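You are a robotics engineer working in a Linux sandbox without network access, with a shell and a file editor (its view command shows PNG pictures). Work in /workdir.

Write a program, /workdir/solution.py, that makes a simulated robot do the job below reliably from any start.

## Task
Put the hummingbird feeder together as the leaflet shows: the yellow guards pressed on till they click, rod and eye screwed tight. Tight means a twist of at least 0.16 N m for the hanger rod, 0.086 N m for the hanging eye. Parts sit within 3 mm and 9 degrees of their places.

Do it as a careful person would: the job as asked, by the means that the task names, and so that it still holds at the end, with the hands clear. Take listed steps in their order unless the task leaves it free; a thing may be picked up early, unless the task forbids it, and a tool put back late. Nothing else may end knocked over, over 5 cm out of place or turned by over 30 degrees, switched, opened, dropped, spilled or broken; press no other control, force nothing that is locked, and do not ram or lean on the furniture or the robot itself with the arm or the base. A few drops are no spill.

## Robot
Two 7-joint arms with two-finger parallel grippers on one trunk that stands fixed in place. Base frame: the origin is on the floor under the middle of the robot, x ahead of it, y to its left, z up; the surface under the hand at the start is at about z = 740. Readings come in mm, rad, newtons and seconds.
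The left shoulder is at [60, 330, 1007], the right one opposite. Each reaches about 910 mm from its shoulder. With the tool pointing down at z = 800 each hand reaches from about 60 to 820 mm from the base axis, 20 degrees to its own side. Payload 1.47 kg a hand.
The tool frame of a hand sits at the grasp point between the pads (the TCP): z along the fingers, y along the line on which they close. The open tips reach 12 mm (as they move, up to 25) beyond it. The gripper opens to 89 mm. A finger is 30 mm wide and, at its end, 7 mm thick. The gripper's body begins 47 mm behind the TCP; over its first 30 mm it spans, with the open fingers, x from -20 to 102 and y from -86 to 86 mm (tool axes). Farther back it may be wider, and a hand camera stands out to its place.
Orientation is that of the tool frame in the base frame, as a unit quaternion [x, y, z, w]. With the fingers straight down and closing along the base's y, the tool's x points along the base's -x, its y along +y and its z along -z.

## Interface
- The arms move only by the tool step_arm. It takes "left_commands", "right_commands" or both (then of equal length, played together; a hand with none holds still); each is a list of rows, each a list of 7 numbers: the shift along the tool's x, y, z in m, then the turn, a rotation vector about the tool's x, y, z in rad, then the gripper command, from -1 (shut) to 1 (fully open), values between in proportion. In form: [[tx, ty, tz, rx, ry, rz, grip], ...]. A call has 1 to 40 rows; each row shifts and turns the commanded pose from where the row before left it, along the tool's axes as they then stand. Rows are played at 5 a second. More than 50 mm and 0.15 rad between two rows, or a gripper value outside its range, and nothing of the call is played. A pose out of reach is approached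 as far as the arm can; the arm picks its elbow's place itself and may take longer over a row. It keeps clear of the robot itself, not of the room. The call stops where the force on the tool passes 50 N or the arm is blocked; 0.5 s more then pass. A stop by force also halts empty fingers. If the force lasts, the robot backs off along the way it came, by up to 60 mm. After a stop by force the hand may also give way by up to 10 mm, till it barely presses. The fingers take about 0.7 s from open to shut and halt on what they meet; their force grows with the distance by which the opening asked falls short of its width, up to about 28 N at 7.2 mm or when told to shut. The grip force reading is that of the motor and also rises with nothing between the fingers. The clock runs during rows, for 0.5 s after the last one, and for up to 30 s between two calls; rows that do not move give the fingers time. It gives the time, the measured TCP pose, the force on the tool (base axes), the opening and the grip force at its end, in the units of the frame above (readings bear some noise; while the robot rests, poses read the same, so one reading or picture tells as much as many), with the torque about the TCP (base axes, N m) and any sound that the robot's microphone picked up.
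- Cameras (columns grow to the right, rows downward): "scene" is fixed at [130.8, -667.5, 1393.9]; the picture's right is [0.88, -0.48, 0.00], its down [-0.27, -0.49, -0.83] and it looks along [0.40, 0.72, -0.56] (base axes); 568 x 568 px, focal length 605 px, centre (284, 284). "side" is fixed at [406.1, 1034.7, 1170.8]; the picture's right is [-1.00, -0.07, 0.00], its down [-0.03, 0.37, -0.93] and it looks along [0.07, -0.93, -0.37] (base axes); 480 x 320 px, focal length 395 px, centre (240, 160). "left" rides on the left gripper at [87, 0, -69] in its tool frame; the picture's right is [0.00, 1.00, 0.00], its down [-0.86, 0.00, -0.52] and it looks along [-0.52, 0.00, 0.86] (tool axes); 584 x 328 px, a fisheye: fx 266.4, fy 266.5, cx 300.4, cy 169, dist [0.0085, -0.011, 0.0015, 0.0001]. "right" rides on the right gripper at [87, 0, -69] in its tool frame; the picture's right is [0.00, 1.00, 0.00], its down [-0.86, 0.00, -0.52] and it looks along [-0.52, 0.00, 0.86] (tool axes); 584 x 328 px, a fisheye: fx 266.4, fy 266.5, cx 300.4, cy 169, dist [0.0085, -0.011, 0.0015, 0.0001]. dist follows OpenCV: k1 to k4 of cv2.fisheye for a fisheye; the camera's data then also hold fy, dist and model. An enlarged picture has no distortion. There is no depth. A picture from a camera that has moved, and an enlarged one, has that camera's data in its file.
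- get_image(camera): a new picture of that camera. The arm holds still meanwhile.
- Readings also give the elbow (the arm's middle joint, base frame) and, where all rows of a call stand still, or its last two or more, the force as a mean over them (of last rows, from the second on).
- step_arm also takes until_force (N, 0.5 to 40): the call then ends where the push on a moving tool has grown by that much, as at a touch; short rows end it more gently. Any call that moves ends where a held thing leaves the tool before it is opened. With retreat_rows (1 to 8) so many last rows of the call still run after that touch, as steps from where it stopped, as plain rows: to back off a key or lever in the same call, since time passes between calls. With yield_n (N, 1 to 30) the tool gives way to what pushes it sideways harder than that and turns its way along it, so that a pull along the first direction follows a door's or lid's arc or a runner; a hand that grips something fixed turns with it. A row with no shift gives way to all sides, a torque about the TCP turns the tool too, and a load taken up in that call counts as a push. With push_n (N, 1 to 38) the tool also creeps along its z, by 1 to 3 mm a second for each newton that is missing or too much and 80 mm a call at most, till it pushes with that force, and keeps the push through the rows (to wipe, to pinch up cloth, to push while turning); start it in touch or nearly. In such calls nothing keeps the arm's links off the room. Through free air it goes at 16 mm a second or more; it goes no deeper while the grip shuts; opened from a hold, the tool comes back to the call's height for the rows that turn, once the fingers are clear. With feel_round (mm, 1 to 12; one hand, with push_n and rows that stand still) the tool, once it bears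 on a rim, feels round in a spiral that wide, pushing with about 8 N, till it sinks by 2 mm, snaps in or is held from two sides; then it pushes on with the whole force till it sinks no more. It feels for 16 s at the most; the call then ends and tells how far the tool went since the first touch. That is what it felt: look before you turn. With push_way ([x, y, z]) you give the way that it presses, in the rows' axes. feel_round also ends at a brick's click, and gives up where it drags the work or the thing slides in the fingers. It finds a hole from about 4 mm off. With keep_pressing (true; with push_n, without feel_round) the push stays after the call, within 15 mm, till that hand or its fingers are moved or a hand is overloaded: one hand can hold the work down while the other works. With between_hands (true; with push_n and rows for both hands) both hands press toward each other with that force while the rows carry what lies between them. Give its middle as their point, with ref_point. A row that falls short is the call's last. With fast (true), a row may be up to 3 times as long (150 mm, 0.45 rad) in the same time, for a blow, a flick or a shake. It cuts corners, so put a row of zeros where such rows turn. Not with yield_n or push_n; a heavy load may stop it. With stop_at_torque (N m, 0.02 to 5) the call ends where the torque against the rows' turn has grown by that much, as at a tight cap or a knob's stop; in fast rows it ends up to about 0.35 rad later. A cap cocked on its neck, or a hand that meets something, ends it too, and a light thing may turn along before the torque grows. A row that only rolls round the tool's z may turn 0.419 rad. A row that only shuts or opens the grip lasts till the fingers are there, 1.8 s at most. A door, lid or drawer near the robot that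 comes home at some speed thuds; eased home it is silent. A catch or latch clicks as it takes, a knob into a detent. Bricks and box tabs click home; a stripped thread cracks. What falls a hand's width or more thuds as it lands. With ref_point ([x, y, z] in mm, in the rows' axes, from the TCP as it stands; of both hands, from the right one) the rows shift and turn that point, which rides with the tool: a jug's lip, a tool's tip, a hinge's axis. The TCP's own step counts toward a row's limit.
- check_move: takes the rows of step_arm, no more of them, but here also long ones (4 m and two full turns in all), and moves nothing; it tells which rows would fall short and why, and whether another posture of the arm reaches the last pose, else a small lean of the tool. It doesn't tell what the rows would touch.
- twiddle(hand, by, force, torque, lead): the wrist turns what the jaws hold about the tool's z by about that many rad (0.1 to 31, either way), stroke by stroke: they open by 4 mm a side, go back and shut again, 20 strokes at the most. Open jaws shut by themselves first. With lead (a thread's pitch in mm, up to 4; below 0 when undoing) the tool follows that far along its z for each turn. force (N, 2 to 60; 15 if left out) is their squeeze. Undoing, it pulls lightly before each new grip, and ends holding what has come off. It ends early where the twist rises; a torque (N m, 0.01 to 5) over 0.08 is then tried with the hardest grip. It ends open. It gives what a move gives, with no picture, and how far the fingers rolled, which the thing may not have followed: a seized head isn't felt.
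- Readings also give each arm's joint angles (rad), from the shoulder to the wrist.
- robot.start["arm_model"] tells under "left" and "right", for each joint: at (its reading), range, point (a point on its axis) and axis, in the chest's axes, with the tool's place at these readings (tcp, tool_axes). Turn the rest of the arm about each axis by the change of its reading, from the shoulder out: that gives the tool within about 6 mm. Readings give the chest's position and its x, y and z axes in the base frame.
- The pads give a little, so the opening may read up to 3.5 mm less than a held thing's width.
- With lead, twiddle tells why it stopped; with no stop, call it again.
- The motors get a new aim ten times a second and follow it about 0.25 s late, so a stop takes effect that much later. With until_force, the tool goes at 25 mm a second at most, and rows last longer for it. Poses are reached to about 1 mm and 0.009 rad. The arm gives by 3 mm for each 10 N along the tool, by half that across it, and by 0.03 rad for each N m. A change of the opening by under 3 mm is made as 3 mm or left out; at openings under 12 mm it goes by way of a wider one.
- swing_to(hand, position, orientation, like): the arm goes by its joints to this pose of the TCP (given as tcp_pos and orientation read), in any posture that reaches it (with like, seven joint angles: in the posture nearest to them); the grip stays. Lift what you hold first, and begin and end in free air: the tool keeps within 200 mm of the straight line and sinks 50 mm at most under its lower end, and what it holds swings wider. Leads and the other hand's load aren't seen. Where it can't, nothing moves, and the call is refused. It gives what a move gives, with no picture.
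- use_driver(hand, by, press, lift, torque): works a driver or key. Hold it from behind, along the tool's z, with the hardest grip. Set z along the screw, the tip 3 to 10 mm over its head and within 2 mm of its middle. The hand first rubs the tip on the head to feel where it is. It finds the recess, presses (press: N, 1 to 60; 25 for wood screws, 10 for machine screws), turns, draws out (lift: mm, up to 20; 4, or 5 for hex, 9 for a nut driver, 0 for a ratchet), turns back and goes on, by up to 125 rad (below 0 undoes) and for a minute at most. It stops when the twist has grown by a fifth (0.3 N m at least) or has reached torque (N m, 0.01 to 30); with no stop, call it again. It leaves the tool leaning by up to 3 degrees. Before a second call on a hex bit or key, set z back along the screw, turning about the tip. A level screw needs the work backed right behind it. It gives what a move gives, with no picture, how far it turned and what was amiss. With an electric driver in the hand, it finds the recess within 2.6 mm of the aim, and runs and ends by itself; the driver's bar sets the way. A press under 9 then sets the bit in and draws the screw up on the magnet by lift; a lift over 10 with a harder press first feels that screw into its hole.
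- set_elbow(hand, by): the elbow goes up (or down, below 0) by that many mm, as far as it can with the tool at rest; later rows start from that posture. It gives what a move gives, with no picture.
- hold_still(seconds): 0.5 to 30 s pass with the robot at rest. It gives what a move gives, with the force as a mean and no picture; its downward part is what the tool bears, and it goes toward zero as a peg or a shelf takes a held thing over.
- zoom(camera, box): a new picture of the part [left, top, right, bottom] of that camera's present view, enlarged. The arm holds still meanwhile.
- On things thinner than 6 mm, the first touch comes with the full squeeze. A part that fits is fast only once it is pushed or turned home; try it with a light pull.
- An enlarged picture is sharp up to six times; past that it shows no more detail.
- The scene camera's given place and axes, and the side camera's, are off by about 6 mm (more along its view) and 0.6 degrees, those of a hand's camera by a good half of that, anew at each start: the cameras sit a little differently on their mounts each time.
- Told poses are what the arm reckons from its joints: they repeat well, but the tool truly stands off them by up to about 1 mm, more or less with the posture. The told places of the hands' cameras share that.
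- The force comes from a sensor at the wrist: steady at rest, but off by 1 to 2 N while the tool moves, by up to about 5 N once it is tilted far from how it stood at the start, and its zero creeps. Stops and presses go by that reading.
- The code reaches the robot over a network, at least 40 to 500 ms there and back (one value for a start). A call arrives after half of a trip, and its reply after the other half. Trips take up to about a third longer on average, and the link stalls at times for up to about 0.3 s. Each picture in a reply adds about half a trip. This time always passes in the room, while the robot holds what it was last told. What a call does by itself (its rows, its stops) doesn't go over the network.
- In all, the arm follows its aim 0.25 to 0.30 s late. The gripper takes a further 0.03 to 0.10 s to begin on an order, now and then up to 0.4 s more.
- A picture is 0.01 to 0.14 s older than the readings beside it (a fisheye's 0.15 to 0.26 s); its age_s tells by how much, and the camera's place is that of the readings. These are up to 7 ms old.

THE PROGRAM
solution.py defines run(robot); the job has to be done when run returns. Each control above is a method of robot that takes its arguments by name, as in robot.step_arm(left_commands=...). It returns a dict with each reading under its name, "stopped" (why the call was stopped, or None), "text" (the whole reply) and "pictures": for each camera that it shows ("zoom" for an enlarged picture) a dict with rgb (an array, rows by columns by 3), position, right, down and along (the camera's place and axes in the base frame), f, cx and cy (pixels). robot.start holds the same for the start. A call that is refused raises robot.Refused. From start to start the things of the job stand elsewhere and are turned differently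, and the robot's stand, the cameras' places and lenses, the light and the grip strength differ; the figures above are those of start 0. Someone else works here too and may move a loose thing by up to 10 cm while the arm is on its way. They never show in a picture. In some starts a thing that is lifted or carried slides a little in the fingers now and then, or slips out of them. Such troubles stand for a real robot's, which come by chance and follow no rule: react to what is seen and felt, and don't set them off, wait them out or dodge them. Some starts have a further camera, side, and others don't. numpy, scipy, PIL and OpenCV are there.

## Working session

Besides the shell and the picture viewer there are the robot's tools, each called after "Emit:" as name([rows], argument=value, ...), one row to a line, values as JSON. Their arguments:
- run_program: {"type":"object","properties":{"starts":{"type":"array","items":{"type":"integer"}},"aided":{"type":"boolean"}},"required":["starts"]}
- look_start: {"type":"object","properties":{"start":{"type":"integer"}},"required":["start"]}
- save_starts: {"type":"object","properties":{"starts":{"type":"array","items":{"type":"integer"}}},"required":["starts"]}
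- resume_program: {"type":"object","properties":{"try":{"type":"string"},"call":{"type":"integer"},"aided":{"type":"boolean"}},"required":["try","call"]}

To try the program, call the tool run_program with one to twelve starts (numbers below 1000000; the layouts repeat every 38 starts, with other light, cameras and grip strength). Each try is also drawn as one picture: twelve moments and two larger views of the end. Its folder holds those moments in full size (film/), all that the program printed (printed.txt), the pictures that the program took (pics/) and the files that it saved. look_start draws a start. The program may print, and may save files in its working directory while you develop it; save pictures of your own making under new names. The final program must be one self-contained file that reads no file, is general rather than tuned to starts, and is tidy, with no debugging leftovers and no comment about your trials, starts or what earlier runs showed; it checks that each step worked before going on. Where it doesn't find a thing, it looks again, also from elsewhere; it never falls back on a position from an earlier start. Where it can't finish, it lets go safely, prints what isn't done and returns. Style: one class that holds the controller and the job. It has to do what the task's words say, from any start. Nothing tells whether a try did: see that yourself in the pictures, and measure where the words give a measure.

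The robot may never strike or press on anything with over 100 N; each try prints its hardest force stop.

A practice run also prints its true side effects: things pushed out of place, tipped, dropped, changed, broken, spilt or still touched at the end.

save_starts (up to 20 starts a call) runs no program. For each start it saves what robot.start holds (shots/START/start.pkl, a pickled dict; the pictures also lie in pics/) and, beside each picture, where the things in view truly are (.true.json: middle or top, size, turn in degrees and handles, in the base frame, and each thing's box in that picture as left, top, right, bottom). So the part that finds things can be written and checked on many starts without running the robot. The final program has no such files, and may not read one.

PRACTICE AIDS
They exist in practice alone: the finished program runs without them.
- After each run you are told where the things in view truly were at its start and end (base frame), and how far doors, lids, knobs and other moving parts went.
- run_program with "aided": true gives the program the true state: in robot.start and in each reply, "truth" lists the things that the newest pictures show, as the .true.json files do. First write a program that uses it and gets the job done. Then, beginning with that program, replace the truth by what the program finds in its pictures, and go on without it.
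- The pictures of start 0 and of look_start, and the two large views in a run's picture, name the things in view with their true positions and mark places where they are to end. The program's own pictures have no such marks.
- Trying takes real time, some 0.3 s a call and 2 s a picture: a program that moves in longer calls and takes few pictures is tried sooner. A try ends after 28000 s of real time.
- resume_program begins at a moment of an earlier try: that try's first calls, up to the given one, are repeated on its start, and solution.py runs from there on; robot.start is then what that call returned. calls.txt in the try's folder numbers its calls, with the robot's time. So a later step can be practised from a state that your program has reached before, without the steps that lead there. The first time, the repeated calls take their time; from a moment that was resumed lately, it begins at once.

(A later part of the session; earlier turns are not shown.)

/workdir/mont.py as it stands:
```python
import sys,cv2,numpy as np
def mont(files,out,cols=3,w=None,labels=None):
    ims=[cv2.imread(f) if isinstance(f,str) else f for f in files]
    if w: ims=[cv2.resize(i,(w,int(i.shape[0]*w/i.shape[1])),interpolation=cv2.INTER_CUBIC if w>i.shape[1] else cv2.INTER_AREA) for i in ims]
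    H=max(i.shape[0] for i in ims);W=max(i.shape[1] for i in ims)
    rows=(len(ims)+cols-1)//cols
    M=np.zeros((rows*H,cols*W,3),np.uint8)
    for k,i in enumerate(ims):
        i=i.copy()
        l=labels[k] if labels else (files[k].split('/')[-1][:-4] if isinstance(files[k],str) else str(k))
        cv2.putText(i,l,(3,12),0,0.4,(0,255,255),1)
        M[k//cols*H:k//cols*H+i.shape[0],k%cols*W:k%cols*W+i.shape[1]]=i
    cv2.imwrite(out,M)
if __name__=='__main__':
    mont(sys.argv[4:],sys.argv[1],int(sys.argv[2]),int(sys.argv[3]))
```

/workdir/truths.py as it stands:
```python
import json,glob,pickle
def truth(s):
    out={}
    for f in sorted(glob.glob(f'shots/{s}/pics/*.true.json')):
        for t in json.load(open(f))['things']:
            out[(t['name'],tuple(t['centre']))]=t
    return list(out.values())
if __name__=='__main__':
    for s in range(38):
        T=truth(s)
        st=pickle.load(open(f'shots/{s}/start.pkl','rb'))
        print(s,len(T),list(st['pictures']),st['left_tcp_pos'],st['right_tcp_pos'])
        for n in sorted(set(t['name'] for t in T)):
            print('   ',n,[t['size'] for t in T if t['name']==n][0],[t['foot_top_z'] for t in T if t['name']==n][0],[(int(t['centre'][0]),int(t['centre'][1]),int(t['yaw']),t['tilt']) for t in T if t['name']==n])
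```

Emit:
run_program(starts=[0], aided=true)

```text
start 0: the program ran to its end; ended at 13 s after 14 calls; force stops 0; side effects: none; picture: runs/004_start0/film.png
truly, at the start (base frame, mm): feeder basin middle [615.0, 76.0, 780.0], turned 96.0 degrees; feeder cover middle [636.0, 305.0, 758.0], turned 159.0 degrees; port flower middle [520.0, -67.0, 751.0], turned -20.0 degrees; feeder perch middle [467.0, 519.0, 753.0], turned 20.0 degrees; port flower middle [647.0, -190.0, 751.0], turned -33.0 degrees; feeder perch middle [460.0, 151.0, 753.0], turned -132.0 degrees; port flower middle [745.0, 6.0, 751.0], turned -46.0 degrees; feeder perch middle [460.0, 349.0, 753.0], turned -88.0 degrees; port flower middle [667.0, -330.0, 751.0], turned -156.0 degrees; feeder perch middle [598.0, 468.0, 753.0], turned 142.0 degrees; ant moat middle [455.0, -222.0, 758.0], turned -100.0 degrees; bee guard middle [783.0, 145.0, 753.0], turned 19.0 degrees; bee guard middle [435.0, 10.0, 753.0], turned -48.0 degrees; bee guard middle [654.0, -71.0, 753.0], turned 92.0 degrees; bee guard middle [767.0, -188.0, 753.0], turned 157.0 degrees; hanger rod middle [530.0, -210.0, 810.0], turned 0.0 degrees
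truly, at the end (base frame, mm): feeder basin middle [615.0, 76.0, 780.0], turned 96.0 degrees; feeder cover middle [636.0, 305.0, 758.0], turned 159.0 degrees; port flower middle [520.0, -67.0, 751.0], turned -20.0 degrees; feeder perch middle [467.0, 519.0, 753.0], turned 20.0 degrees; port flower middle [647.0, -190.0, 751.0], turned -33.0 degrees; feeder perch middle [460.0, 151.0, 753.0], turned -132.0 degrees; port flower middle [745.0, 6.0, 751.0], turned -46.0 degrees; feeder perch middle [460.0, 349.0, 753.0], turned -88.0 degrees; port flower middle [667.0, -330.0, 751.0], turned -156.0 degrees; feeder perch middle [598.0, 468.0, 753.0], turned 142.0 degrees; ant moat middle [455.0, -222.0, 758.0], turned -100.0 degrees; bee guard middle [783.0, 145.0, 753.0], turned 19.0 degrees; bee guard middle [435.0, 10.0, 753.0], turned -48.0 degrees; bee guard middle [654.0, -71.0, 753.0], turned 92.0 degrees; bee guard middle [767.0, -188.0, 753.0], turned 157.0 degrees; hanger rod middle [530.0, -210.0, 810.0], turned 0.0 degrees
 -0.8546]
2.74 times; it has an f, cx and cy of its own
dict_keys(['stopped', 'text', '2.74 times; it has an f, cx and cy of its own', 'truth', 'pictures']) {'position': array([433.9, -68.8, 887.9]), 'right': array([-7.2e-03,  1.0e+00, -8.0e-04]), 'down': array([0.8546, 0.0066, 0.5192]), 'along': array([ 0.5191,  0.003 , -0.8546]), 'f': 728.9, 'cx': 293.2, 'cy': 300.9, 'age_s': 0.188}
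zoom  real 1.2 (584, 584, 3) 304.7 653.3 653.3 [ 0.5196  0.0034 -0.8544]
{'position': array([433.8, -68.7, 888. ]), 'right': array([-7.4e-03,  1.0e+00, -6.0e-04]), 'down': array([0.8543, 0.0066, 0.5196]), 'along': array([ 0.5196,  0.0034, -0.8544]), 'f': 304.7, 'cx': 653.3, 'cy': 653.3, 'age_s': 0.189}
taken
dict_keys(['stopped', 'text', 'taken', 'truth', 'pictures'])
right t 6.8 real 1.4 [520.5, -67.0, 820.0] [-0.003, 1.0, 0.0, 0.002] F [0.3, -0.2, 0.3] M [0.03, 0.05, 0.0] w 66.8 0.1 None []
right t 8.0 real 1.4 [520.5, -67.0, 820.0] [-0.003, 1.0, 0.0, 0.002] F [0.3, -0.2, 0.3] M [0.02, 0.05, 0.0] w 44.9 0.0 None []
right t 9.1 real 1.3 [520.5, -67.0, 820.0] [-0.003, 1.0, 0.0, 0.002] F [0.3, -0.1, 0.3] M [0.01, 0.06, 0.01] w 22.0 0.0 None []
right t 10.1 real 1.4 [520.5, -67.0, 820.0] [-0.003, 1.0, 0.0, 0.002] F [0.3, -0.2, 0.2] M [0.03, 0.04, 0.0] w 8.1 0.0 None []
right t 11.2 real 1.6 [520.5, -66.9, 820.0] [-0.003, 1.0, 0.0, 0.002] F [0.3, -0.2, 0.3] M [0.01, 0.05, 0.0] w 0.0 21.9 None []
zoom  real 1.5 (584, 584, 3) 709.8 293.2 182.7 [ 0.5198  0.0034 -0.8542]
right hand would fall short: row 1, 2 (row 1: the arm is stretched; short by 188.0 mm and 0.0 rad; no clear posture reaches the last pose from here) dict_keys(['stopped', 'text', 'right hand would fall short', 'truth', 'pictures'])
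time_s: 12.6
left_tcp_pos: [384.1, 258.7, 1055.5]
left_orientation: [0.0, 1.0, 0.0, 0.0]
left_contact_force: [0.3, 0.0, 0.5]
left_mean force: [0.24, -0.06, 0.48]
left_moment: [-0.01, 0.05, 0.01]
left_gripper_width: 88.8
left_gripper_force: 0.0
left_joint angles: [0.885, -0.593, -0.503, 2.25, -0.276, 1.433, -2.644]
left_elbow: [-0.2, 443.0, 1276.0]
right_tcp_pos: [520.5, -66.9, 820.0]
right_orientation: [-0.003, 1.0, 0.0, 0.002]
right_contact_force: [0.2, -0.2, 0.3]
right_mean force: [0.25, -0.16, 0.29]
right_moment: [0.02, 0.03, 0.01]
right_gripper_width: 0.0
right_gripper_force: 22.4
right_joint angles: [0.525, 0.389, -0.005, 1.983, 0.0, 0.768, -2.628]
right_elbow: [197.9, -250.1, 1258.1]
chest position: [-0.1, 0.2, 1007.1]
chest axes: [[1.0, 0.0, 0.0], [0.0, 1.0, 0.0], [0.0, 0.0, 1.0]]
```

```bash
cd /workdir; d=$(ls -d runs/*|tail -1); cat $d/printed.txt | cut -c1-600; ls $d $d/pics
```

```text
/workdir/runs/004_start0 ['.link', 'solution.py', 'printed.txt', 'pics'] ['Refused', '__class__', '__delattr__', '__dict__', '__dir__', '__doc__', '__eq__', '__firstlineno__', '__format__', '__ge__', '__getattr__', '__getattribute__', '__getstate__', '__gt__', '__hash__', '__init__', '__init_subclass__', '__le__', '__lt__', '__module__', '__ne__', '__new__', '__reduce__', '__reduce_ex__', '__repr__', '__setattr__', '__sizeof__', '__static_attributes__', '__str__', '__subclasshook__', '__weakref__', '_answer', '_n', 'start']
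right t 2.4 real 2.9 [520.3, -66.5, 901.3] [0.001, 1.0, 0.0, 0.0] F [0.4, -0.3, 0.2] M [0.05, 0.07, 0.0] w 88.8 0.1 None []
   err [0.3 0.5 1.3] [ 0.     0.    -0.002]
time_s: 2.4
left_tcp_pos: [384.1, 258.7, 1055.5]
left_orientation: [0.0, 1.0, 0.0, 0.0]
left_contact_force: [0.0, 0.1, 0.4]
left_moment: [-0.01, 0.0, 0.0]
left_gripper_width: 88.8
left_gripper_force: 0.1
left_joint angles: [0.885, -0.593, -0.503, 2.25, -0.276, 1.433, -2.644]
left_elbow: [0.1, 443.0, 1276.0]
right_tcp_pos: [520.3, -66.5, 901.3]
right_orientation: [0.001, 1.0, 0.0, 0.0]
right_contact_force: [0.4, -0.3, 0.2]
right_moment: [0.05, 0.07, 0.0]
right_gripper_width: 88.8
right_gripper_force: 0.1
right_joint angles: [0.539, 0.265, -0.021, 1.902, 0.007, 0.974, -2.625]
right_elbow: [170.0, -265.9, 1275.9]
right joints allow a turn about the tool's z of: [6.283, -0.524]
chest position: [-0.1, 0.2, 1007.1]
chest axes: [[1.0, 0.0, 0.0], [0.0, 1.0, 0.0], [0.0, 0.0, 1.0]]
dict_keys(['stopped', 'text', 'time_s', 'left_tcp_pos', 'left_orientation', 'left_contact_force', 'left_moment', 'left_gripper_width', 'left_gripper_force', 'left_joint angles', 'left_elbow', 'right_tcp_pos', 'right_orientation', 'right_contact_force', 'right_moment', 'right_gripper_width', 'right_gripper_force', 'right_joint angles', 'right_elbow', "right joints allow a turn about the tool's z of", 'chest position', 'chest axes', 'truth', 'pictures'])
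right t 4.0 real 2.0 [519.2, -67.1, 898.5] [0.001, 1.0, 0.0, 0.0] F [0.2, -0.4, 0.2] M [0.06, 0.03, 0.0] w 88.8 0.1 None []
   err [-0.8 -0.1 -1.5] [ 0.     0.    -0.002]
right t 5.2 real 1.6 [520.7, -67.0, 820.0] [-0.003, 1.0, 0.0, 0.001] F [0.1, -0.5, 0.0] M [0.07, 0.01, 0.03] w 88.8 0.0 None []
   err [0.7 0.  0. ] [ 0.    -0.002  0.006]
zoom  real 1.4 (584, 584, 3) 728.9 293.2 300.9 [ 0.5191  0.003  -0.8546]
2.74 times; it has an f, cx and cy of its own
dict_keys(['stopped', 'text', '2.74 times; it has an f, cx and cy of its own', 'truth', 'pictures']) {'position': array([433.9, -68.8, 887.9]), 'right': array([-7.2e-03,  1.0e+00, -8.0e-04]), 'down': array([0.8546, 0.0066, 0.5192]), 'along': array([ 0.5191,  0.003 , -0.8546]), 'f': 728.9, 'cx': 293.2, 'cy': 300.9, 'age_s': 0.188}
zoom  real 1.2 (584, 584, 3) 304.7 653.3 653.3 [ 0.5196  0.0034 -0.8544]
{'position': array([433.8, -68.7, 888. ]), 'right': array([-7.4e-03,  1.0e+00, -6.0e-04]), 'down': array([0.8543, 0.0066, 0.5196]), 'along': array([ 0.5196,  0.0034, -0.8544]), 'f': 304.7, 'cx': 653.3, 'cy': 653.3, 'age_s': 0.189}
taken
dict_keys(['stopped', 'text', 'taken', 'truth', 'pictures'])
right t 6.8 real 1.4 [520.5, -67.0, 820.0] [-0.003, 1.0, 0.0, 0.002] F [0.3, -0.2, 0.3] M [0.03, 0.05, 0.0] w 66.8 0.1 None []
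right t 8.0 real 1.4 [520.5, -67.0, 820.0] [-0.003, 1.0, 0.0, 0.002] F [0.3, -0.2, 0.3] M [0.02, 0.05, 0.0] w 44.9 0.0 None []
right t 9.1 real 1.3 [520.5, -67.0, 820.0] [-0.003, 1.0, 0.0, 0.002] F [0.3, -0.1, 0.3] M [0.01, 0.06, 0.01] w 22.0 0.0 None []
right t 10.1 real 1.4 [520.5, -67.0, 820.0] [-0.003, 1.0, 0.0, 0.002] F [0.3, -0.2, 0.2] M [0.03, 0.04, 0.0] w 8.1 0.0 None []
right t 11.2 real 1.6 [520.5, -66.9, 820.0] [-0.003, 1.0, 0.0, 0.002] F [0.3, -0.2, 0.3] M [0.01, 0.05, 0.0] w 0.0 21.9 None []
zoom  real 1.5 (584, 584, 3) 709.8 293.2 182.7 [ 0.5198  0.0034 -0.8542]
right hand would fall short: row 1, 2 (row 1: the arm is stretched; short by 188.0 mm and 0.0 rad; no clear posture reaches the last pose from here) dict_keys(['stopped', 'text', 'right hand would fall short', 'truth', 'pictures'])
time_s: 12.6
left_tcp_pos: [384.1, 258.7, 1055.5]
left_orientation: [0.0, 1.0, 0.0, 0.0]
left_contact_force: [0.3, 0.0, 0.5]
left_mean force: [0.24, -0.06, 0.48]
left_moment: [-0.01, 0.05, 0.01]
left_gripper_width: 88.8
left_gripper_force: 0.0
left_joint angles: [0.885, -0.593, -0.503, 2.25, -0.276, 1.433, -2.644]
left_elbow: [-0.2, 443.0, 1276.0]
right_tcp_pos: [520.5, -66.9, 820.0]
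right_orientation: [-0.003, 1.0, 0.0, 0.002]
right_contact_force: [0.2, -0.2, 0.3]
right_mean force: [0.25, -0.16, 0.29]
right_moment: [0.02, 0.03, 0.01]
right_gripper_width: 0.0
right_gripper_force: 22.4
right_joint angles: [0.525, 0.389, -0.005, 1.983, 0.0, 0.768, -2.628]
right_elbow: [197.9, -250.1, 1258.1]
chest position: [-0.1, 0.2, 1007.1]
chest axes: [[1.0, 0.0, 0.0], [0.0, 1.0, 0.0], [0.0, 0.0, 1.0]]
runs/004_start0:
calls.txt
film
film.png
log.pkl
pics
printed.txt
solution.py

runs/004_start0/pics:
000_left.json
000_left.png
000_right.json
000_right.png
000_scene.json
000_scene.png
000_side.json
000_side.png
005_zoom.json
005_zoom.png
006_zoom.json
006_zoom.png
007_right.json
007_right.png
014_zoom.json
014_zoom.png
```

```bash
cd /workdir; p=runs/004_start0/pics; python3 mont.py v/a.png 3 500 $p/005_zoom.png $p/014_zoom.png $p/007_right.png; python3 - <<'E'
# reach statistics with the tool straight down
from truths import *
import numpy as np
for s in range(38):
    T=truth(s); o=[]
    for t in T:
        c=np.array(t['centre'][:2]); dl=np.linalg.norm(c-[60,330]); dr=np.linalg.norm(c-[60,-330])
        if t['name']=='feeder basin': o.insert(0,f'basin L{dl:.0f} R{dr:.0f}')
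        elif min(dl,dr)>690: o.append(f"{t['name'].split()[1]} {min(dl,dr):.0f}")
    print(s,'; '.join(o))
E
```

```text
0 basin L610 R688; flower 758; guard 746; guard 721
1 basin L667 R689; flower 756
2 basin L768 R712; flower 736; guard 784
3 basin L733 R562; flower 721
4 basin L669 R607; guard 735
5 basin L821 R705; moat 749
6 basin L600 R682; flower 694; guard 746
7 basin L540 R418
8 basin L622 R653; guard 737
9 basin L672 R554
10 basin L648 R627; guard 702
11 basin L809 R745; flower 794; guard 693
12 basin L648 R614; flower 736
13 basin L759 R695; flower 773; perch 729; flower 700
14 basin L712 R661
15 basin L606 R609; flower 693; perch 694; guard 734
16 basin L652 R612; flower 736; guard 793
17 basin L682 R601
18 basin L606 R584
19 basin L721 R639; guard 729; guard 736
20 basin L597 R585; flower 697
21 basin L648 R627; flower 741; guard 723
22 basin L593 R717; flower 737; flower 703
23 basin L711 R739; flower 794; flower 706; flower 848
24 basin L699 R583
25 basin L626 R555
26 basin L709 R650; flower 725; moat 735; guard 719; guard 771; guard 713
27 basin L637 R681; moat 708; guard 766; guard 740
28 basin L762 R660; guard 752; guard 704
29 basin L571 R589
30 basin L717 R649; guard 710; guard 773
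31 basin L650 R548
32 basin L732 R773; flower 791
33 basin L723 R697; guard 710
34 basin L727 R632; flower 709; flower 731; perch 774
35 basin L583 R571; flower 722; flower 704; perch 732
36 basin L659 R685; flower 791; guard 734
37 basin L645 R723; flower 752; guard 744
```

View /workdir/v/a.png

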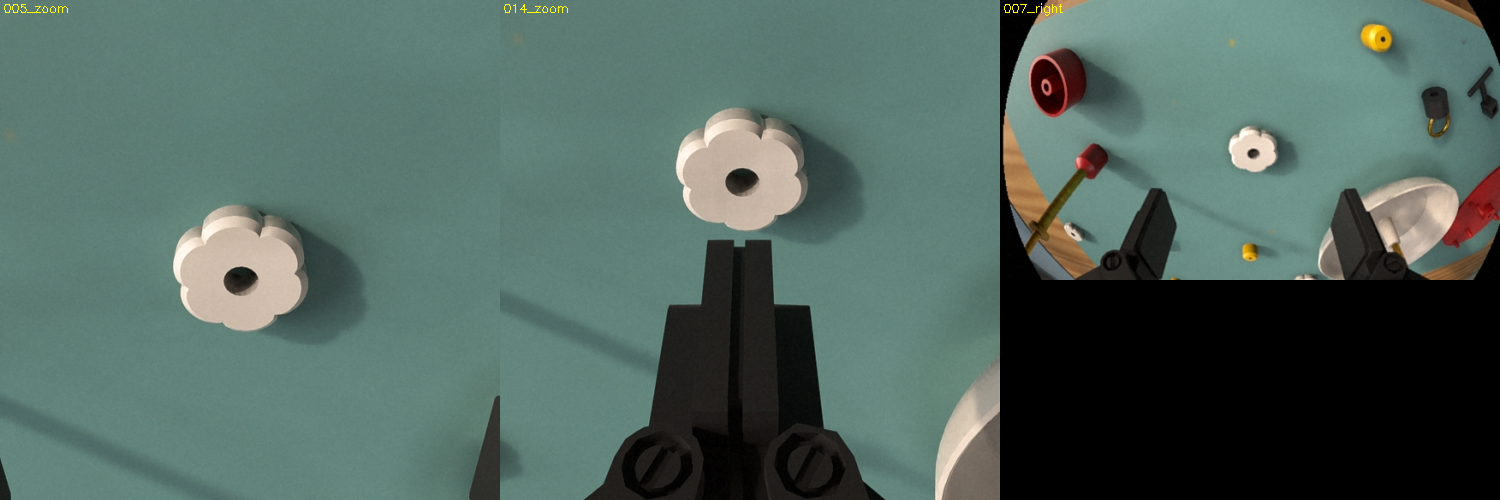

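```bash
cd /workdir; cat > base.py <<'E'
import time, pickle, os
import numpy as np
from scipy.spatial.transform import Rotation as Rot
DOWN=np.diag([-1.,1.,-1.])
def rz(a): return Rot.from_euler('z',a).as_matrix()
def tool(yaw,pitch=0.): return rz(np.radians(yaw))@DOWN@Rot.from_euler('y',np.radians(pitch)).as_matrix()
CAMP=np.array([87.,0,-69]); CAMR=np.array([[0,1,0],[-.8558,0,-.5172],[-.5172,0,.8558]]).T
LOG=open('log.txt','w')
def log(*a): print(*a,file=LOG,flush=True)
class B:
    def __init__(s,robot):
        s.r=robot; s.last=robot.start; s.grip={'left':1.,'right':1.}; s.log=[]
        s.cmd={h:s.pose(h) for h in s.grip}; s.yaw={'left':0.,'right':0.}; s.pitch={'left':0.,'right':0.}
    def pose(s,h): return np.array(s.last[h+'_tcp_pos']),Rot.from_quat(s.last[h+'_orientation']).as_matrix()
    def step(s,h,rows,**k):
        t=time.time()
        s.last=s.r.step_arm(**{h+'_commands':rows},**k)
        L=s.last
        log(h,'t',L['time_s'],'real %.1f'%(time.time()-t),L[h+'_tcp_pos'],L[h+'_orientation'],'F',L[h+'_contact_force'],'M',L[h+'_moment'],'w',L[h+'_gripper_width'],L[h+'_gripper_force'],L['stopped'],L[h+'_joint angles'])
        return L
    def go(s,h,p,yaw=None,pitch=None,step=45.,sync=False,**k):
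        if sync: s.cmd[h]=s.pose(h)
        yaw=s.yaw[h] if yaw is None else yaw; pitch=s.pitch[h] if pitch is None else pitch
        p=np.array(p,float); p0,R0=s.cmd[h]
        n=max(1,int(np.ceil(max(np.linalg.norm(p-p0)/step,np.radians(np.hypot(yaw-s.yaw[h],pitch-s.pitch[h]))/.135))))
        rows=[];pa,Ra=p0,R0
        for i in range(1,n+1):
            u=i/n; pb=p0+u*(p-p0); Rb=tool(s.yaw[h]+u*(yaw-s.yaw[h]),s.pitch[h]+u*(pitch-s.pitch[h]))
            rows.append([float(x) for x in [*(Ra.T@(pb-pa)/1000),*Rot.from_matrix(Ra.T@Rb).as_rotvec(),s.grip[h]]]); pa,Ra=pb,Rb
        for i in range(0,len(rows),40): L=s.step(h,rows[i:i+40],**k)
        s.cmd[h]=(p,Rb); s.yaw[h]=yaw; s.pitch[h]=pitch
        p1,R1=s.pose(h); log('   err',np.round(p1-p,2),np.round(Rot.from_matrix(R1@Rb.T).as_rotvec(),4))
        if L['stopped'] or 'until_force' in k: log('   ',L['text'].split('time_s')[0], [x for x in L['text'].split('\n') if not x.startswith(('left_','right_','chest','time'))]); s.cmd[h]=s.pose(h)
        return L
    def setgrip(s,h,g):
        s.grip[h]=g; return s.step(h,[[0,0,0,0,0,0,g]])
    def zoom(s,h,box,tag=''):
        L=s.r.zoom(camera=h,box=[float(x) for x in box]); z=L['pictures']['zoom']
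        s.log.append(dict(tag=tag,hand=h,box=box,pic=z,last={k:v for k,v in s.last.items() if k not in('pictures','truth')},truth=L.get('truth')))
        log('zoom',tag,z['rgb'].shape,z['f'],z['cx'],z['cy'],z['position'],z['along'])
        return L
    def see(s,h,P,r,tag=''):
        if h in s.grip:
            p,R=s.pose(h); c=CAMR.T@(R.T@(np.array(P)-p)-CAMP)
            th=np.arctan2(np.hypot(c[0],c[1]),c[2]); uv=266.4*th*c[:2]/np.hypot(c[0],c[1])+[300.4,169]; k=266.4*r/np.linalg.norm(c); W,H=584,328
        else:
            q=s.r.start['pictures'][h]; c=np.array([q['right'],q['down'],q['along']])@(np.array(P)-q['position']); uv=q['f']*c[:2]/c[2]+[q['cx'],q['cy']]; k=q['f']*r/c[2]; H,W=q['rgb'].shape[:2]
        return s.zoom(h,[max(0,uv[0]-k),max(0,uv[1]-k),min(W,uv[0]+k),min(H,uv[1]+k)],tag)
    def save(s,n='log.pkl'): pickle.dump(s.log,open(n,'wb'))
E
cat base.py > solution.py; cat >> solution.py <<'E'
def run(robot):
  b=B(robot)
  try:
    h='right'
    F=np.array([520,-67,756.])
    b.go(h,[520,-67,900],0)
    for yaw,pitch,d in [(0,0,70),(0,0,150),(-90,0,110),(-180,0,70),(-180,0,150),(-180,25,110),(-180,-25,110),(-270,0,110)]:
        if yaw!=b.yaw[h]: b.go(h,F+[0,0,150],yaw,0)
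        b.go(h,F-tool(yaw,pitch)[:,2]*d,yaw,pitch); b.see(h,F,28,'flower')
    for tag,P,r,views in [('guard',[435,10,753],18,[(-180,60),(-90,60)]),('eye',[478,85,758],32,[(-90,70),(-180,70),(-270,70)]),('perch',[460,151,753],34,[(-270,70),(-180,70),(-90,70)]),('moat',[455,-222,758],36,[(-90,165),(0,165)]),('rod',[530,-210,810],80,[(0,120),(-90,120)])]:
        for yaw,d in views:
            b.go(h,np.array(P)+[0,0,170],yaw,0); b.go(h,np.array(P)+[0,0,d]); b.see(h,P,r,tag)
        b.go(h,np.array(P)+[0,0,170])
    # side views of rod and moat
    b.go(h,[520,-60,930],-90,0)
    b.go(h,[520,-60,850],-90,0)
    b.see(h,[530,-210,780],45,'rodside')
    b.go(h,[520,-60,930],-90,0)
    b.go(h,[400,-100,930],-180,0)
    b.go(h,[400,-100,800],-180,0)
    for g in (1,.3,-.2,-.6,-1):
        b.setgrip(h,g); b.go(h,[440,-100,780]); b.go(h,[440,-100,750],step=2,until_force=3); b.step(h,[[0,0,0,0,0,0,g]]*3); b.go(h,[440,-100,790]); b.zoom(h,[170,150,430,328],'fingers')
    b.go(h,[440,-100,930]); b.setgrip(h,1); b.go(h,[400,-300,1000],-90)
    h='left'
    C=np.array([636,305,758.])
    for yaw,d in [(0,170),(0,80),(90,80),(180,80),(180,170),(270,80)]:
        b.go(h,C+[0,0,d],yaw,0); b.see(h,C,100 if d>100 else 60,'cover')
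    Bs=np.array([615,76,790.])
    for yaw,d in [(270,100),(180,100),(90,100),(0,100)]:
        b.go(h,Bs+[0,0,d],yaw,0); b.see(h,Bs,95,'basin'); b.see(h,Bs+[0,0,5],30,'stud')
    b.go(h,[640,76,950],0,0)
    b.see(h,[900,50,830],120,'leaflet')
  finally: b.save()
E
```

```text
(no output)
```

Emit:
run_program(starts=[0], aided=true)

```text
start 0: the program ran to its end; ended at 156 s after 126 calls; force stops 0; side effects: none; picture: runs/005_start0/film.png
truly, at the start (base frame, mm): feeder basin middle [615.0, 76.0, 780.0], turned 96.0 degrees; feeder cover middle [636.0, 305.0, 758.0], turned 159.0 degrees; port flower middle [520.0, -67.0, 751.0], turned -20.0 degrees; feeder perch middle [467.0, 519.0, 753.0], turned 20.0 degrees; port flower middle [647.0, -190.0, 751.0], turned -33.0 degrees; feeder perch middle [460.0, 151.0, 753.0], turned -132.0 degrees; port flower middle [745.0, 6.0, 751.0], turned -46.0 degrees; feeder perch middle [460.0, 349.0, 753.0], turned -88.0 degrees; port flower middle [667.0, -330.0, 751.0], turned -156.0 degrees; feeder perch middle [598.0, 468.0, 753.0], turned 142.0 degrees; ant moat middle [455.0, -222.0, 758.0], turned -100.0 degrees; bee guard middle [783.0, 145.0, 753.0], turned 19.0 degrees; bee guard middle [435.0, 10.0, 753.0], turned -48.0 degrees; bee guard middle [654.0, -71.0, 753.0], turned 92.0 degrees; bee guard middle [767.0, -188.0, 753.0], turned 157.0 degrees; hanger rod middle [530.0, -210.0, 810.0], turned 0.0 degrees
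truly, at the end (base frame, mm): feeder basin middle [615.0, 76.0, 780.0], turned 96.0 degrees; feeder cover middle [636.0, 305.0, 758.0], turned 159.0 degrees; port flower middle [520.0, -67.0, 751.0], turned -20.0 degrees; feeder perch middle [467.0, 519.0, 753.0], turned 20.0 degrees; port flower middle [647.0, -190.0, 751.0], turned -33.0 degrees; feeder perch middle [460.0, 151.0, 753.0], turned -132.0 degrees; port flower middle [745.0, 6.0, 751.0], turned -46.0 degrees; feeder perch middle [460.0, 349.0, 753.0], turned -88.0 degrees; port flower middle [667.0, -330.0, 751.0], turned -156.0 degrees; feeder perch middle [598.0, 468.0, 753.0], turned 142.0 degrees; ant moat middle [455.0, -222.0, 758.0], turned -100.0 degrees; bee guard middle [783.0, 145.0, 753.0], turned 19.0 degrees; bee guard middle [435.0, 10.0, 753.0], turned -48.0 degrees; bee guard middle [654.0, -71.0, 753.0], turned 92.0 degrees; bee guard middle [767.0, -188.0, 753.0], turned 157.0 degrees; hanger rod middle [530.0, -210.0, 810.0], turned 0.0 degrees
```

```bash
cd /workdir; d=$(ls -d runs/*|tail -1); echo $d; grep err $d/log.txt | awk '{printf "%s;", $0}' | tr -s ' ' | cut -c1-4500; echo; grep -B3 -A1 "^    " $d/log.txt | grep -v err | cut -c1-200 | head -40
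```

```text
runs/005_start0
 err [ 0.2 -0.1 -0.5] [ 0. 0.002 -0.002]; err [-0.3 0.2 -0.6] [ 0. 0.002 -0.002]; err [-1.1 -0.2 -0.8] [ 0. 0. -0.002]; err [ 0. -0.1 0.2] [ 0.0014 0.0014 -0.0028]; err [-0.6 -0.2 -0.3] [ 0.0014 0.0014 -0. ]; err [-0.2 -0.2 0.3] [ 0.002 -0.002 -0. ]; err [ 0.3 0.8 -0.2] [ 0.002 -0.002 -0. ]; err [ 0.1 -0.5 -0.3] [ 0.002 -0.004 -0. ]; err [ 0.19 -0.1 -0.09] [0.0015 0.0007 0.0024]; err [0.21 1.4 0.41] [ 0.0039 -0.0031 -0.0009]; err [0.4 0.6 0.3] [ 0.0028 0. -0.0028]; err [0.1 0.5 0.5] [ 0.0042 0.0014 -0.0028]; err [ 0.5 -0.1 -0.2] [ 0.002 -0.006 0.002]; err [ 0.4 0. -0.4] [ 0. -0.002 -0.002]; err [-0.1 0. -0.1] [-0.0028 -0. -0. ]; err [0.6 0.3 0.6] [-0.0028 0.0028 -0.0028]; err [-0.3 -0.2 0.7] [-0.0014 0.0014 -0.0014]; err [0.3 0.1 0.7] [-0.0057 0.0028 -0.0028]; err [1. 0.1 1.1] [-0.0028 -0. -0.0028]; err [0.2 0.1 0.1] [ 0. -0.004 0.002]; err [0. 0.2 1.4] [ 0.002 -0.004 0.004]; err [ 0.6 -0.4 -0.1] [-0.0014 0.0014 -0. ]; err [ 0.3 -0.1 -0.1] [-0.0014 0.0014 -0. ]; err [ 0.6 -0.4 0.2] [-0.0014 -0.0014 -0. ]; err [ 0.5 -0.2 0.3] [-0.0028 -0. -0.0028]; err [ 0.4 -0.5 0. ] [-0.0014 0.0014 -0. ]; err [-0.3 -0.2 -0.4] [ 0. -0.004 0.002]; err [0.3 0.7 0. ] [ 0. -0.004 -0.002]; err [-0.6 -0.1 -0.9] [-0.0014 -0.0014 -0.0028]; err [-0.3 -0.3 -0.9] [-0.0028 -0.0028 -0.0028]; err [-0.1 -0.4 -1.2] [-0.0014 -0.0014 -0.0028]; err [-0.6 0.3 -0.4] [ 0.0014 -0.0042 -0.0028]; err [-0.1 -0.2 -1.3] [-0.0042 -0.0014 -0.0028]; err [ 0.2 0.3 -0.4] [ 0. -0.004 0.006]; err [ 0. -0.3 -0.8] [ 0. -0.002 0.002]; err [ 0.1 -0.1 -0.8] [ 0.002 -0.004 0.002]; err [-0.3 0.6 -0.7] [ 0.002 -0.002 0.002]; err [ 0.4 0.2 -0.2] [ 0.002 -0.004 0.002]; err [ 0.1 0.5 -0.4] [ 0. -0.0028 -0.0028]; err [-0.6 0.6 0.1] [-0.0014 -0.0042 0.0014]; err [-0.2 0.6 -0.8] [-0.0014 -0.0014 0.0014]; err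 [-0.5 0.1 -0.2] [-0.0028 -0.0028 -0. ]; err [-0.6 0.9 -0.6] [-0.0014 -0.0014 0.0014]; err [-0.2 0.3 -0.3] [ 0. -0.0028 0.0014]; err [-0.2 0.1 -1.2] [ 0. -0.004 -0.004]; err [-0.2 -0.4 0.2] [ 0. -0.002 -0.004]; err [-0.5 1.2 -0.7] [ 0. -0.002 -0.002]; err [0.3 0.7 7.8] [ 0. -0.004 -0.002]; err [ 0. -1.3 0. ] [0.002 0.002 0.006]; err [ 0.3 -0.4 -0.1] [0.002 0.004 0.006]; err [-0.3 -0.4 17.2] [-0. 0.004 0.006]; err [ 0.2 -0.4 -0.3] [ 0.002 0.002 -0.004]; err [-0.1 0.5 0.3] [ 0.002 0.004 -0.004]; err [-0.1 0.3 20.1] [-0. 0.002 -0.004]; err [-0.6 -0.7 -0.1] [ 0.002 0.002 -0.004]; err [-0.1 -0.4 0.1] [-0.004 -0.006 -0.004]; err [ 0.2 0.3 21. ] [-0.004 -0.006 -0.004]; err [-0.5 -1.2 0. ] [0.002 0.002 0.006]; err [-0.3 -1. -0.1] [0.002 0.004 0.006]; err [-0.3 -0.4 20. ] [0.002 0.002 0.006]; err [-0.1 0. 0. ] [ 0.002 0.002 -0.004]; err [-0.1 -0.4 0.4] [ 0.002 0.002 -0.004]; err [ 0.1 -0.8 -1.4] [ 0.0071 -0.0042 0.0014]; err [-0.8 0.3 1.4] [0. 0. 0.002]; err [-0.3 0.6 0.4] [0. 0. 0.002]; err [-0.5 0.3 0. ] [-0.0042 -0.0014 -0.0014]; err [-0.4 -0.2 -0.1] [-0.004 0. 0.004]; err [-0.3 0.1 -0.5] [0. 0. 0.]; err [-0.3 -0.2 0.2] [ 0.0028 -0. -0.0028]; err [-0.2 0.3 0.4] [0.0042 0.0014 0.0014]; err [0.3 0.7 0.6] [-0.002 0.002 -0.002]; err [-0.5 -0.9 0.2] [-0.0014 0.0014 -0.0028]; err [ 0. -0.8 0.7] [ 0. -0.004 -0.004]; err [-0.2 -0.4 0.6] [ 0. -0.004 -0.002];

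right t 88.8 real 4.3 [440.3, -99.3, 757.8] [1.0, -0.001, 0.002, 0.0] F [0.0, -0.1, 0.5] M [0.0, 0.04, -0.02] w 88.8 0.1 stopped in row 13 (right hand): the force on the tool changed by as much as was
     ["right joints allow a turn about the tool's z of: [3.316, -4.363]", "stopped in row 13 (right hand): the force on the tool changed by as much as was asked; the commanded pose now lies on the row
right t 90.1 real 2.9 [440.3, -99.4, 757.8] [1.0, -0.001, 0.002, 0.0] F [0.1, 0.0, 0.3] M [0.0, 0.02, -0.02] w 88.8 0.0 None [0.888, 0.326, -0.326, 2.342, 0.213, 0.497, 0.393]
--
right t 95.6 real 3.6 [439.7, -100.4, 767.2] [1.0, 0.003, -0.002, 0.0] F [-0.2, -0.3, 0.4] M [0.01, -0.01, -0.01] w 58.0 0.0 stopped in row 9 (right hand): the force on the tool changed by as much as 
     ["right joints allow a turn about the tool's z of: [3.316, -4.363]", "stopped in row 9 (right hand): the force on the tool changed by as much as was asked; the commanded pose now lies on the row'
right t 96.9 real 2.4 [439.7, -100.4, 767.2] [1.0, 0.003, -0.002, 0.0] F [-0.1, -0.3, 0.2] M [0.03, 0.02, -0.01] w 58.0 0.0 None [0.887, 0.298, -0.33, 2.34, 0.195, 0.527, 0.394]
--
right t 102.1 real 2.8 [439.9, -99.7, 770.1] [1.0, -0.002, -0.001, 0.0] F [0.1, -0.1, 0.4] M [0.0, 0.01, 0.0] w 36.0 0.0 stopped in row 7 (right hand): the force on the tool changed by as much as was 
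     ["right joints allow a turn about the tool's z of: [3.316, -4.363]", "stopped in row 7 (right hand): the force on the tool changed by as much as was asked; the commanded pose now lies on the row'
right t 103.3 real 2.5 [439.9, -99.7, 770.1] [1.0, -0.002, -0.002, 0.0] F [0.1, -0.1, 0.3] M [0.01, 0.01, 0.0] w 36.0 0.2 None [0.885, 0.291, -0.328, 2.339, 0.187, 0.536, 0.41]
--
right t 108.2 real 2.7 [440.2, -99.7, 771.0] [1.0, -0.002, 0.003, 0.002] F [0.2, -0.4, 0.5] M [0.07, 0.03, -0.02] w 17.9 0.2 stopped in row 7 (right hand): the force on the tool changed by as much as 
     ["right joints allow a turn about the tool's z of: [3.316, -4.363]", "stopped in row 7 (right hand): the force on the tool changed by as much as was asked; the commanded pose now lies on the row'
right t 109.5 real 2.3 [440.1, -99.9, 771.0] [1.0, -0.002, 0.003, 0.002] F [0.2, -0.3, 0.5] M [0.06, 0.05, -0.01] w 17.9 0.1 None [0.885, 0.288, -0.328, 2.344, 0.171, 0.529, 0.426]
--
right t 114.4 real 2.9 [439.7, -100.4, 770.0] [1.0, 0.003, -0.001, -0.001] F [0.2, -0.2, 0.6] M [-0.01, 0.02, -0.01] w 0.0 22.5 stopped in row 7 (right hand): the force on the tool changed by as much 
     ["right joints allow a turn about the tool's z of: [3.316, -4.363]", "stopped in row 7 (right hand): the force on the tool changed by as much as was asked; the commanded pose now lies on the row'
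right t 115.7 real 2.5 [439.7, -100.3, 770.0] [1.0, 0.003, -0.001, -0.001] F [0.2, 0.0, 0.2] M [-0.02, 0.03, -0.02] w 0.0 22.5 None [0.871, 0.29, -0.316, 2.34, 0.18, 0.532, 0.407]
```

```bash
cd /workdir; d=runs/005_start0; grep -m1 "^    " $d/log.txt; python3 - <<'E'
import pickle,cv2
from mont import mont
L=pickle.load(open('runs/005_start0/log.pkl','rb'))
print([(i,l['tag']) for i,l in enumerate(L)])
ims=lambda idx:[L[i]['pic']['rgb'][:,:,::-1].copy() for i in idx]
idx=[8,9,10,11,12,13,14,15,16,17,18,20]
mont(ims(idx),'v/a.png',4,440,[str(i) for i in idx])
idx=[21,23,24,26,27,28,30,32,33,35,36,40]
mont(ims(idx),'v/b.png',4,440,[str(i) for i in idx])
print(L[10]['truth'])
E
```

```text
     ["right joints allow a turn about the tool's z of: [3.316, -4.363]", "stopped in row 13 (right hand): the force on the tool changed by as much as was asked; the commanded pose now lies on the row's line, as far along as the tool got"]
[(0, 'flower'), (1, 'flower'), (2, 'flower'), (3, 'flower'), (4, 'flower'), (5, 'flower'), (6, 'flower'), (7, 'flower'), (8, 'guard'), (9, 'guard'), (10, 'eye'), (11, 'eye'), (12, 'eye'), (13, 'perch'), (14, 'perch'), (15, 'perch'), (16, 'moat'), (17, 'moat'), (18, 'rod'), (19, 'rod'), (20, 'rodside'), (21, 'fingers'), (22, 'fingers'), (23, 'fingers'), (24, 'fingers'), (25, 'fingers'), (26, 'cover'), (27, 'cover'), (28, 'cover'), (29, 'cover'), (30, 'cover'), (31, 'cover'), (32, 'basin'), (33, 'stud'), (34, 'basin'), (35, 'stud'), (36, 'basin'), (37, 'stud'), (38, 'basin'), (39, 'stud'), (40, 'leaflet')]
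[{'name': 'feeder basin', 'centre': [615.0, 76.0, 780.0], 'size': [164.0, 164.0, 68.0], 'yaw': 96.0, 'tilt': 0, 'foot_top_z': [746.0, 814.0]}, {'name': 'feeder cover', 'centre': [636.0, 305.0, 758.0], 'size': [184.0, 184.0, 24.0], 'yaw': 159.0, 'tilt': 0, 'foot_top_z': [746.0, 769.0]}, {'name': 'port flower', 'centre': [520.0, -67.0, 751.0], 'size': [35.0, 35.0, 10.0], 'yaw': -20.0, 'tilt': 0, 'foot_top_z': [746.0, 756.0]}, {'name': 'feeder perch', 'centre': [467.0, 519.0, 753.0], 'size': [42.0, 44.0, 15.0], 'yaw': 20.0, 'tilt': 0, 'foot_top_z': [746.0, 761.0]}, {'name': 'port flower', 'centre': [647.0, -190.0, 751.0], 'size': [35.0, 35.0, 10.0], 'yaw': -33.0, 'tilt': 0, 'foot_top_z': [746.0, 756.0]}, {'name': 'feeder perch', 'centre': [460.0, 151.0, 753.0], 'size': [42.0, 44.0, 15.0], 'yaw': -132.0, 'tilt': 0, 'foot_top_z': [746.0, 761.0]}, {'name': 'port flower', 'centre': [745.0, 6.0, 751.0], 'size': [35.0, 35.0, 10.0], 'yaw': -46.0, 'tilt': 0, 'foot_top_z': [746.0, 756.0]}, {'name': 'feeder perch', 'centre': [460.0, 349.0, 753.0], 'size': [42.0, 44.0, 15.0], 'yaw': -88.0, 'tilt': 0, 'foot_top_z': [746.0, 761.0]}, {'name': 'port flower', 'centre': [667.0, -330.0, 751.0], 'size': [35.0, 35.0, 10.0], 'yaw': -156.0, 'tilt': 0, 'foot_top_z': [746.0, 756.0]}, {'name': 'feeder perch', 'centre': [598.0, 468.0, 753.0], 'size': [42.0, 44.0, 15.0], 'yaw': 142.0, 'tilt': 0, 'foot_top_z': [746.0, 761.0]}, {'name': 'ant moat', 'centre': [455.0, -222.0, 758.0], 'size': [50.0, 50.0, 24.0], 'yaw': -100.0, 'tilt': 0, 'foot_top_z': [746.0, 770.0]}, {'name': 'bee guard', 'centre': [783.0, 145.0, 753.0], 'size': [17.0, 17.0, 14.0], 'yaw': 19.0, 'tilt': 0, 'foot_top_z': [746.0, 760.0]}, {'name': 'bee guard', 'centre': [435.0, 10.0, 753.0], 'size': [17.0, 17.0, 14.0], 'yaw': -48.0, 'tilt':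 0, 'foot_top_z': [746.0, 760.0]}, {'name': 'bee guard', 'centre': [654.0, -71.0, 753.0], 'size': [17.0, 17.0, 14.0], 'yaw': 92.0, 'tilt': 0, 'foot_top_z': [746.0, 760.0]}, {'name': 'bee guard', 'centre': [767.0, -188.0, 753.0], 'size': [17.0, 17.0, 14.0], 'yaw': 157.0, 'tilt': 0, 'foot_top_z': [746.0, 760.0]}, {'name': 'hanger rod', 'centre': [530.0, -210.0, 810.0], 'size': [24.0, 24.0, 129.0], 'yaw': 0.0, 'tilt': 0, 'foot_top_z': [746.0, 875.0]}]
```

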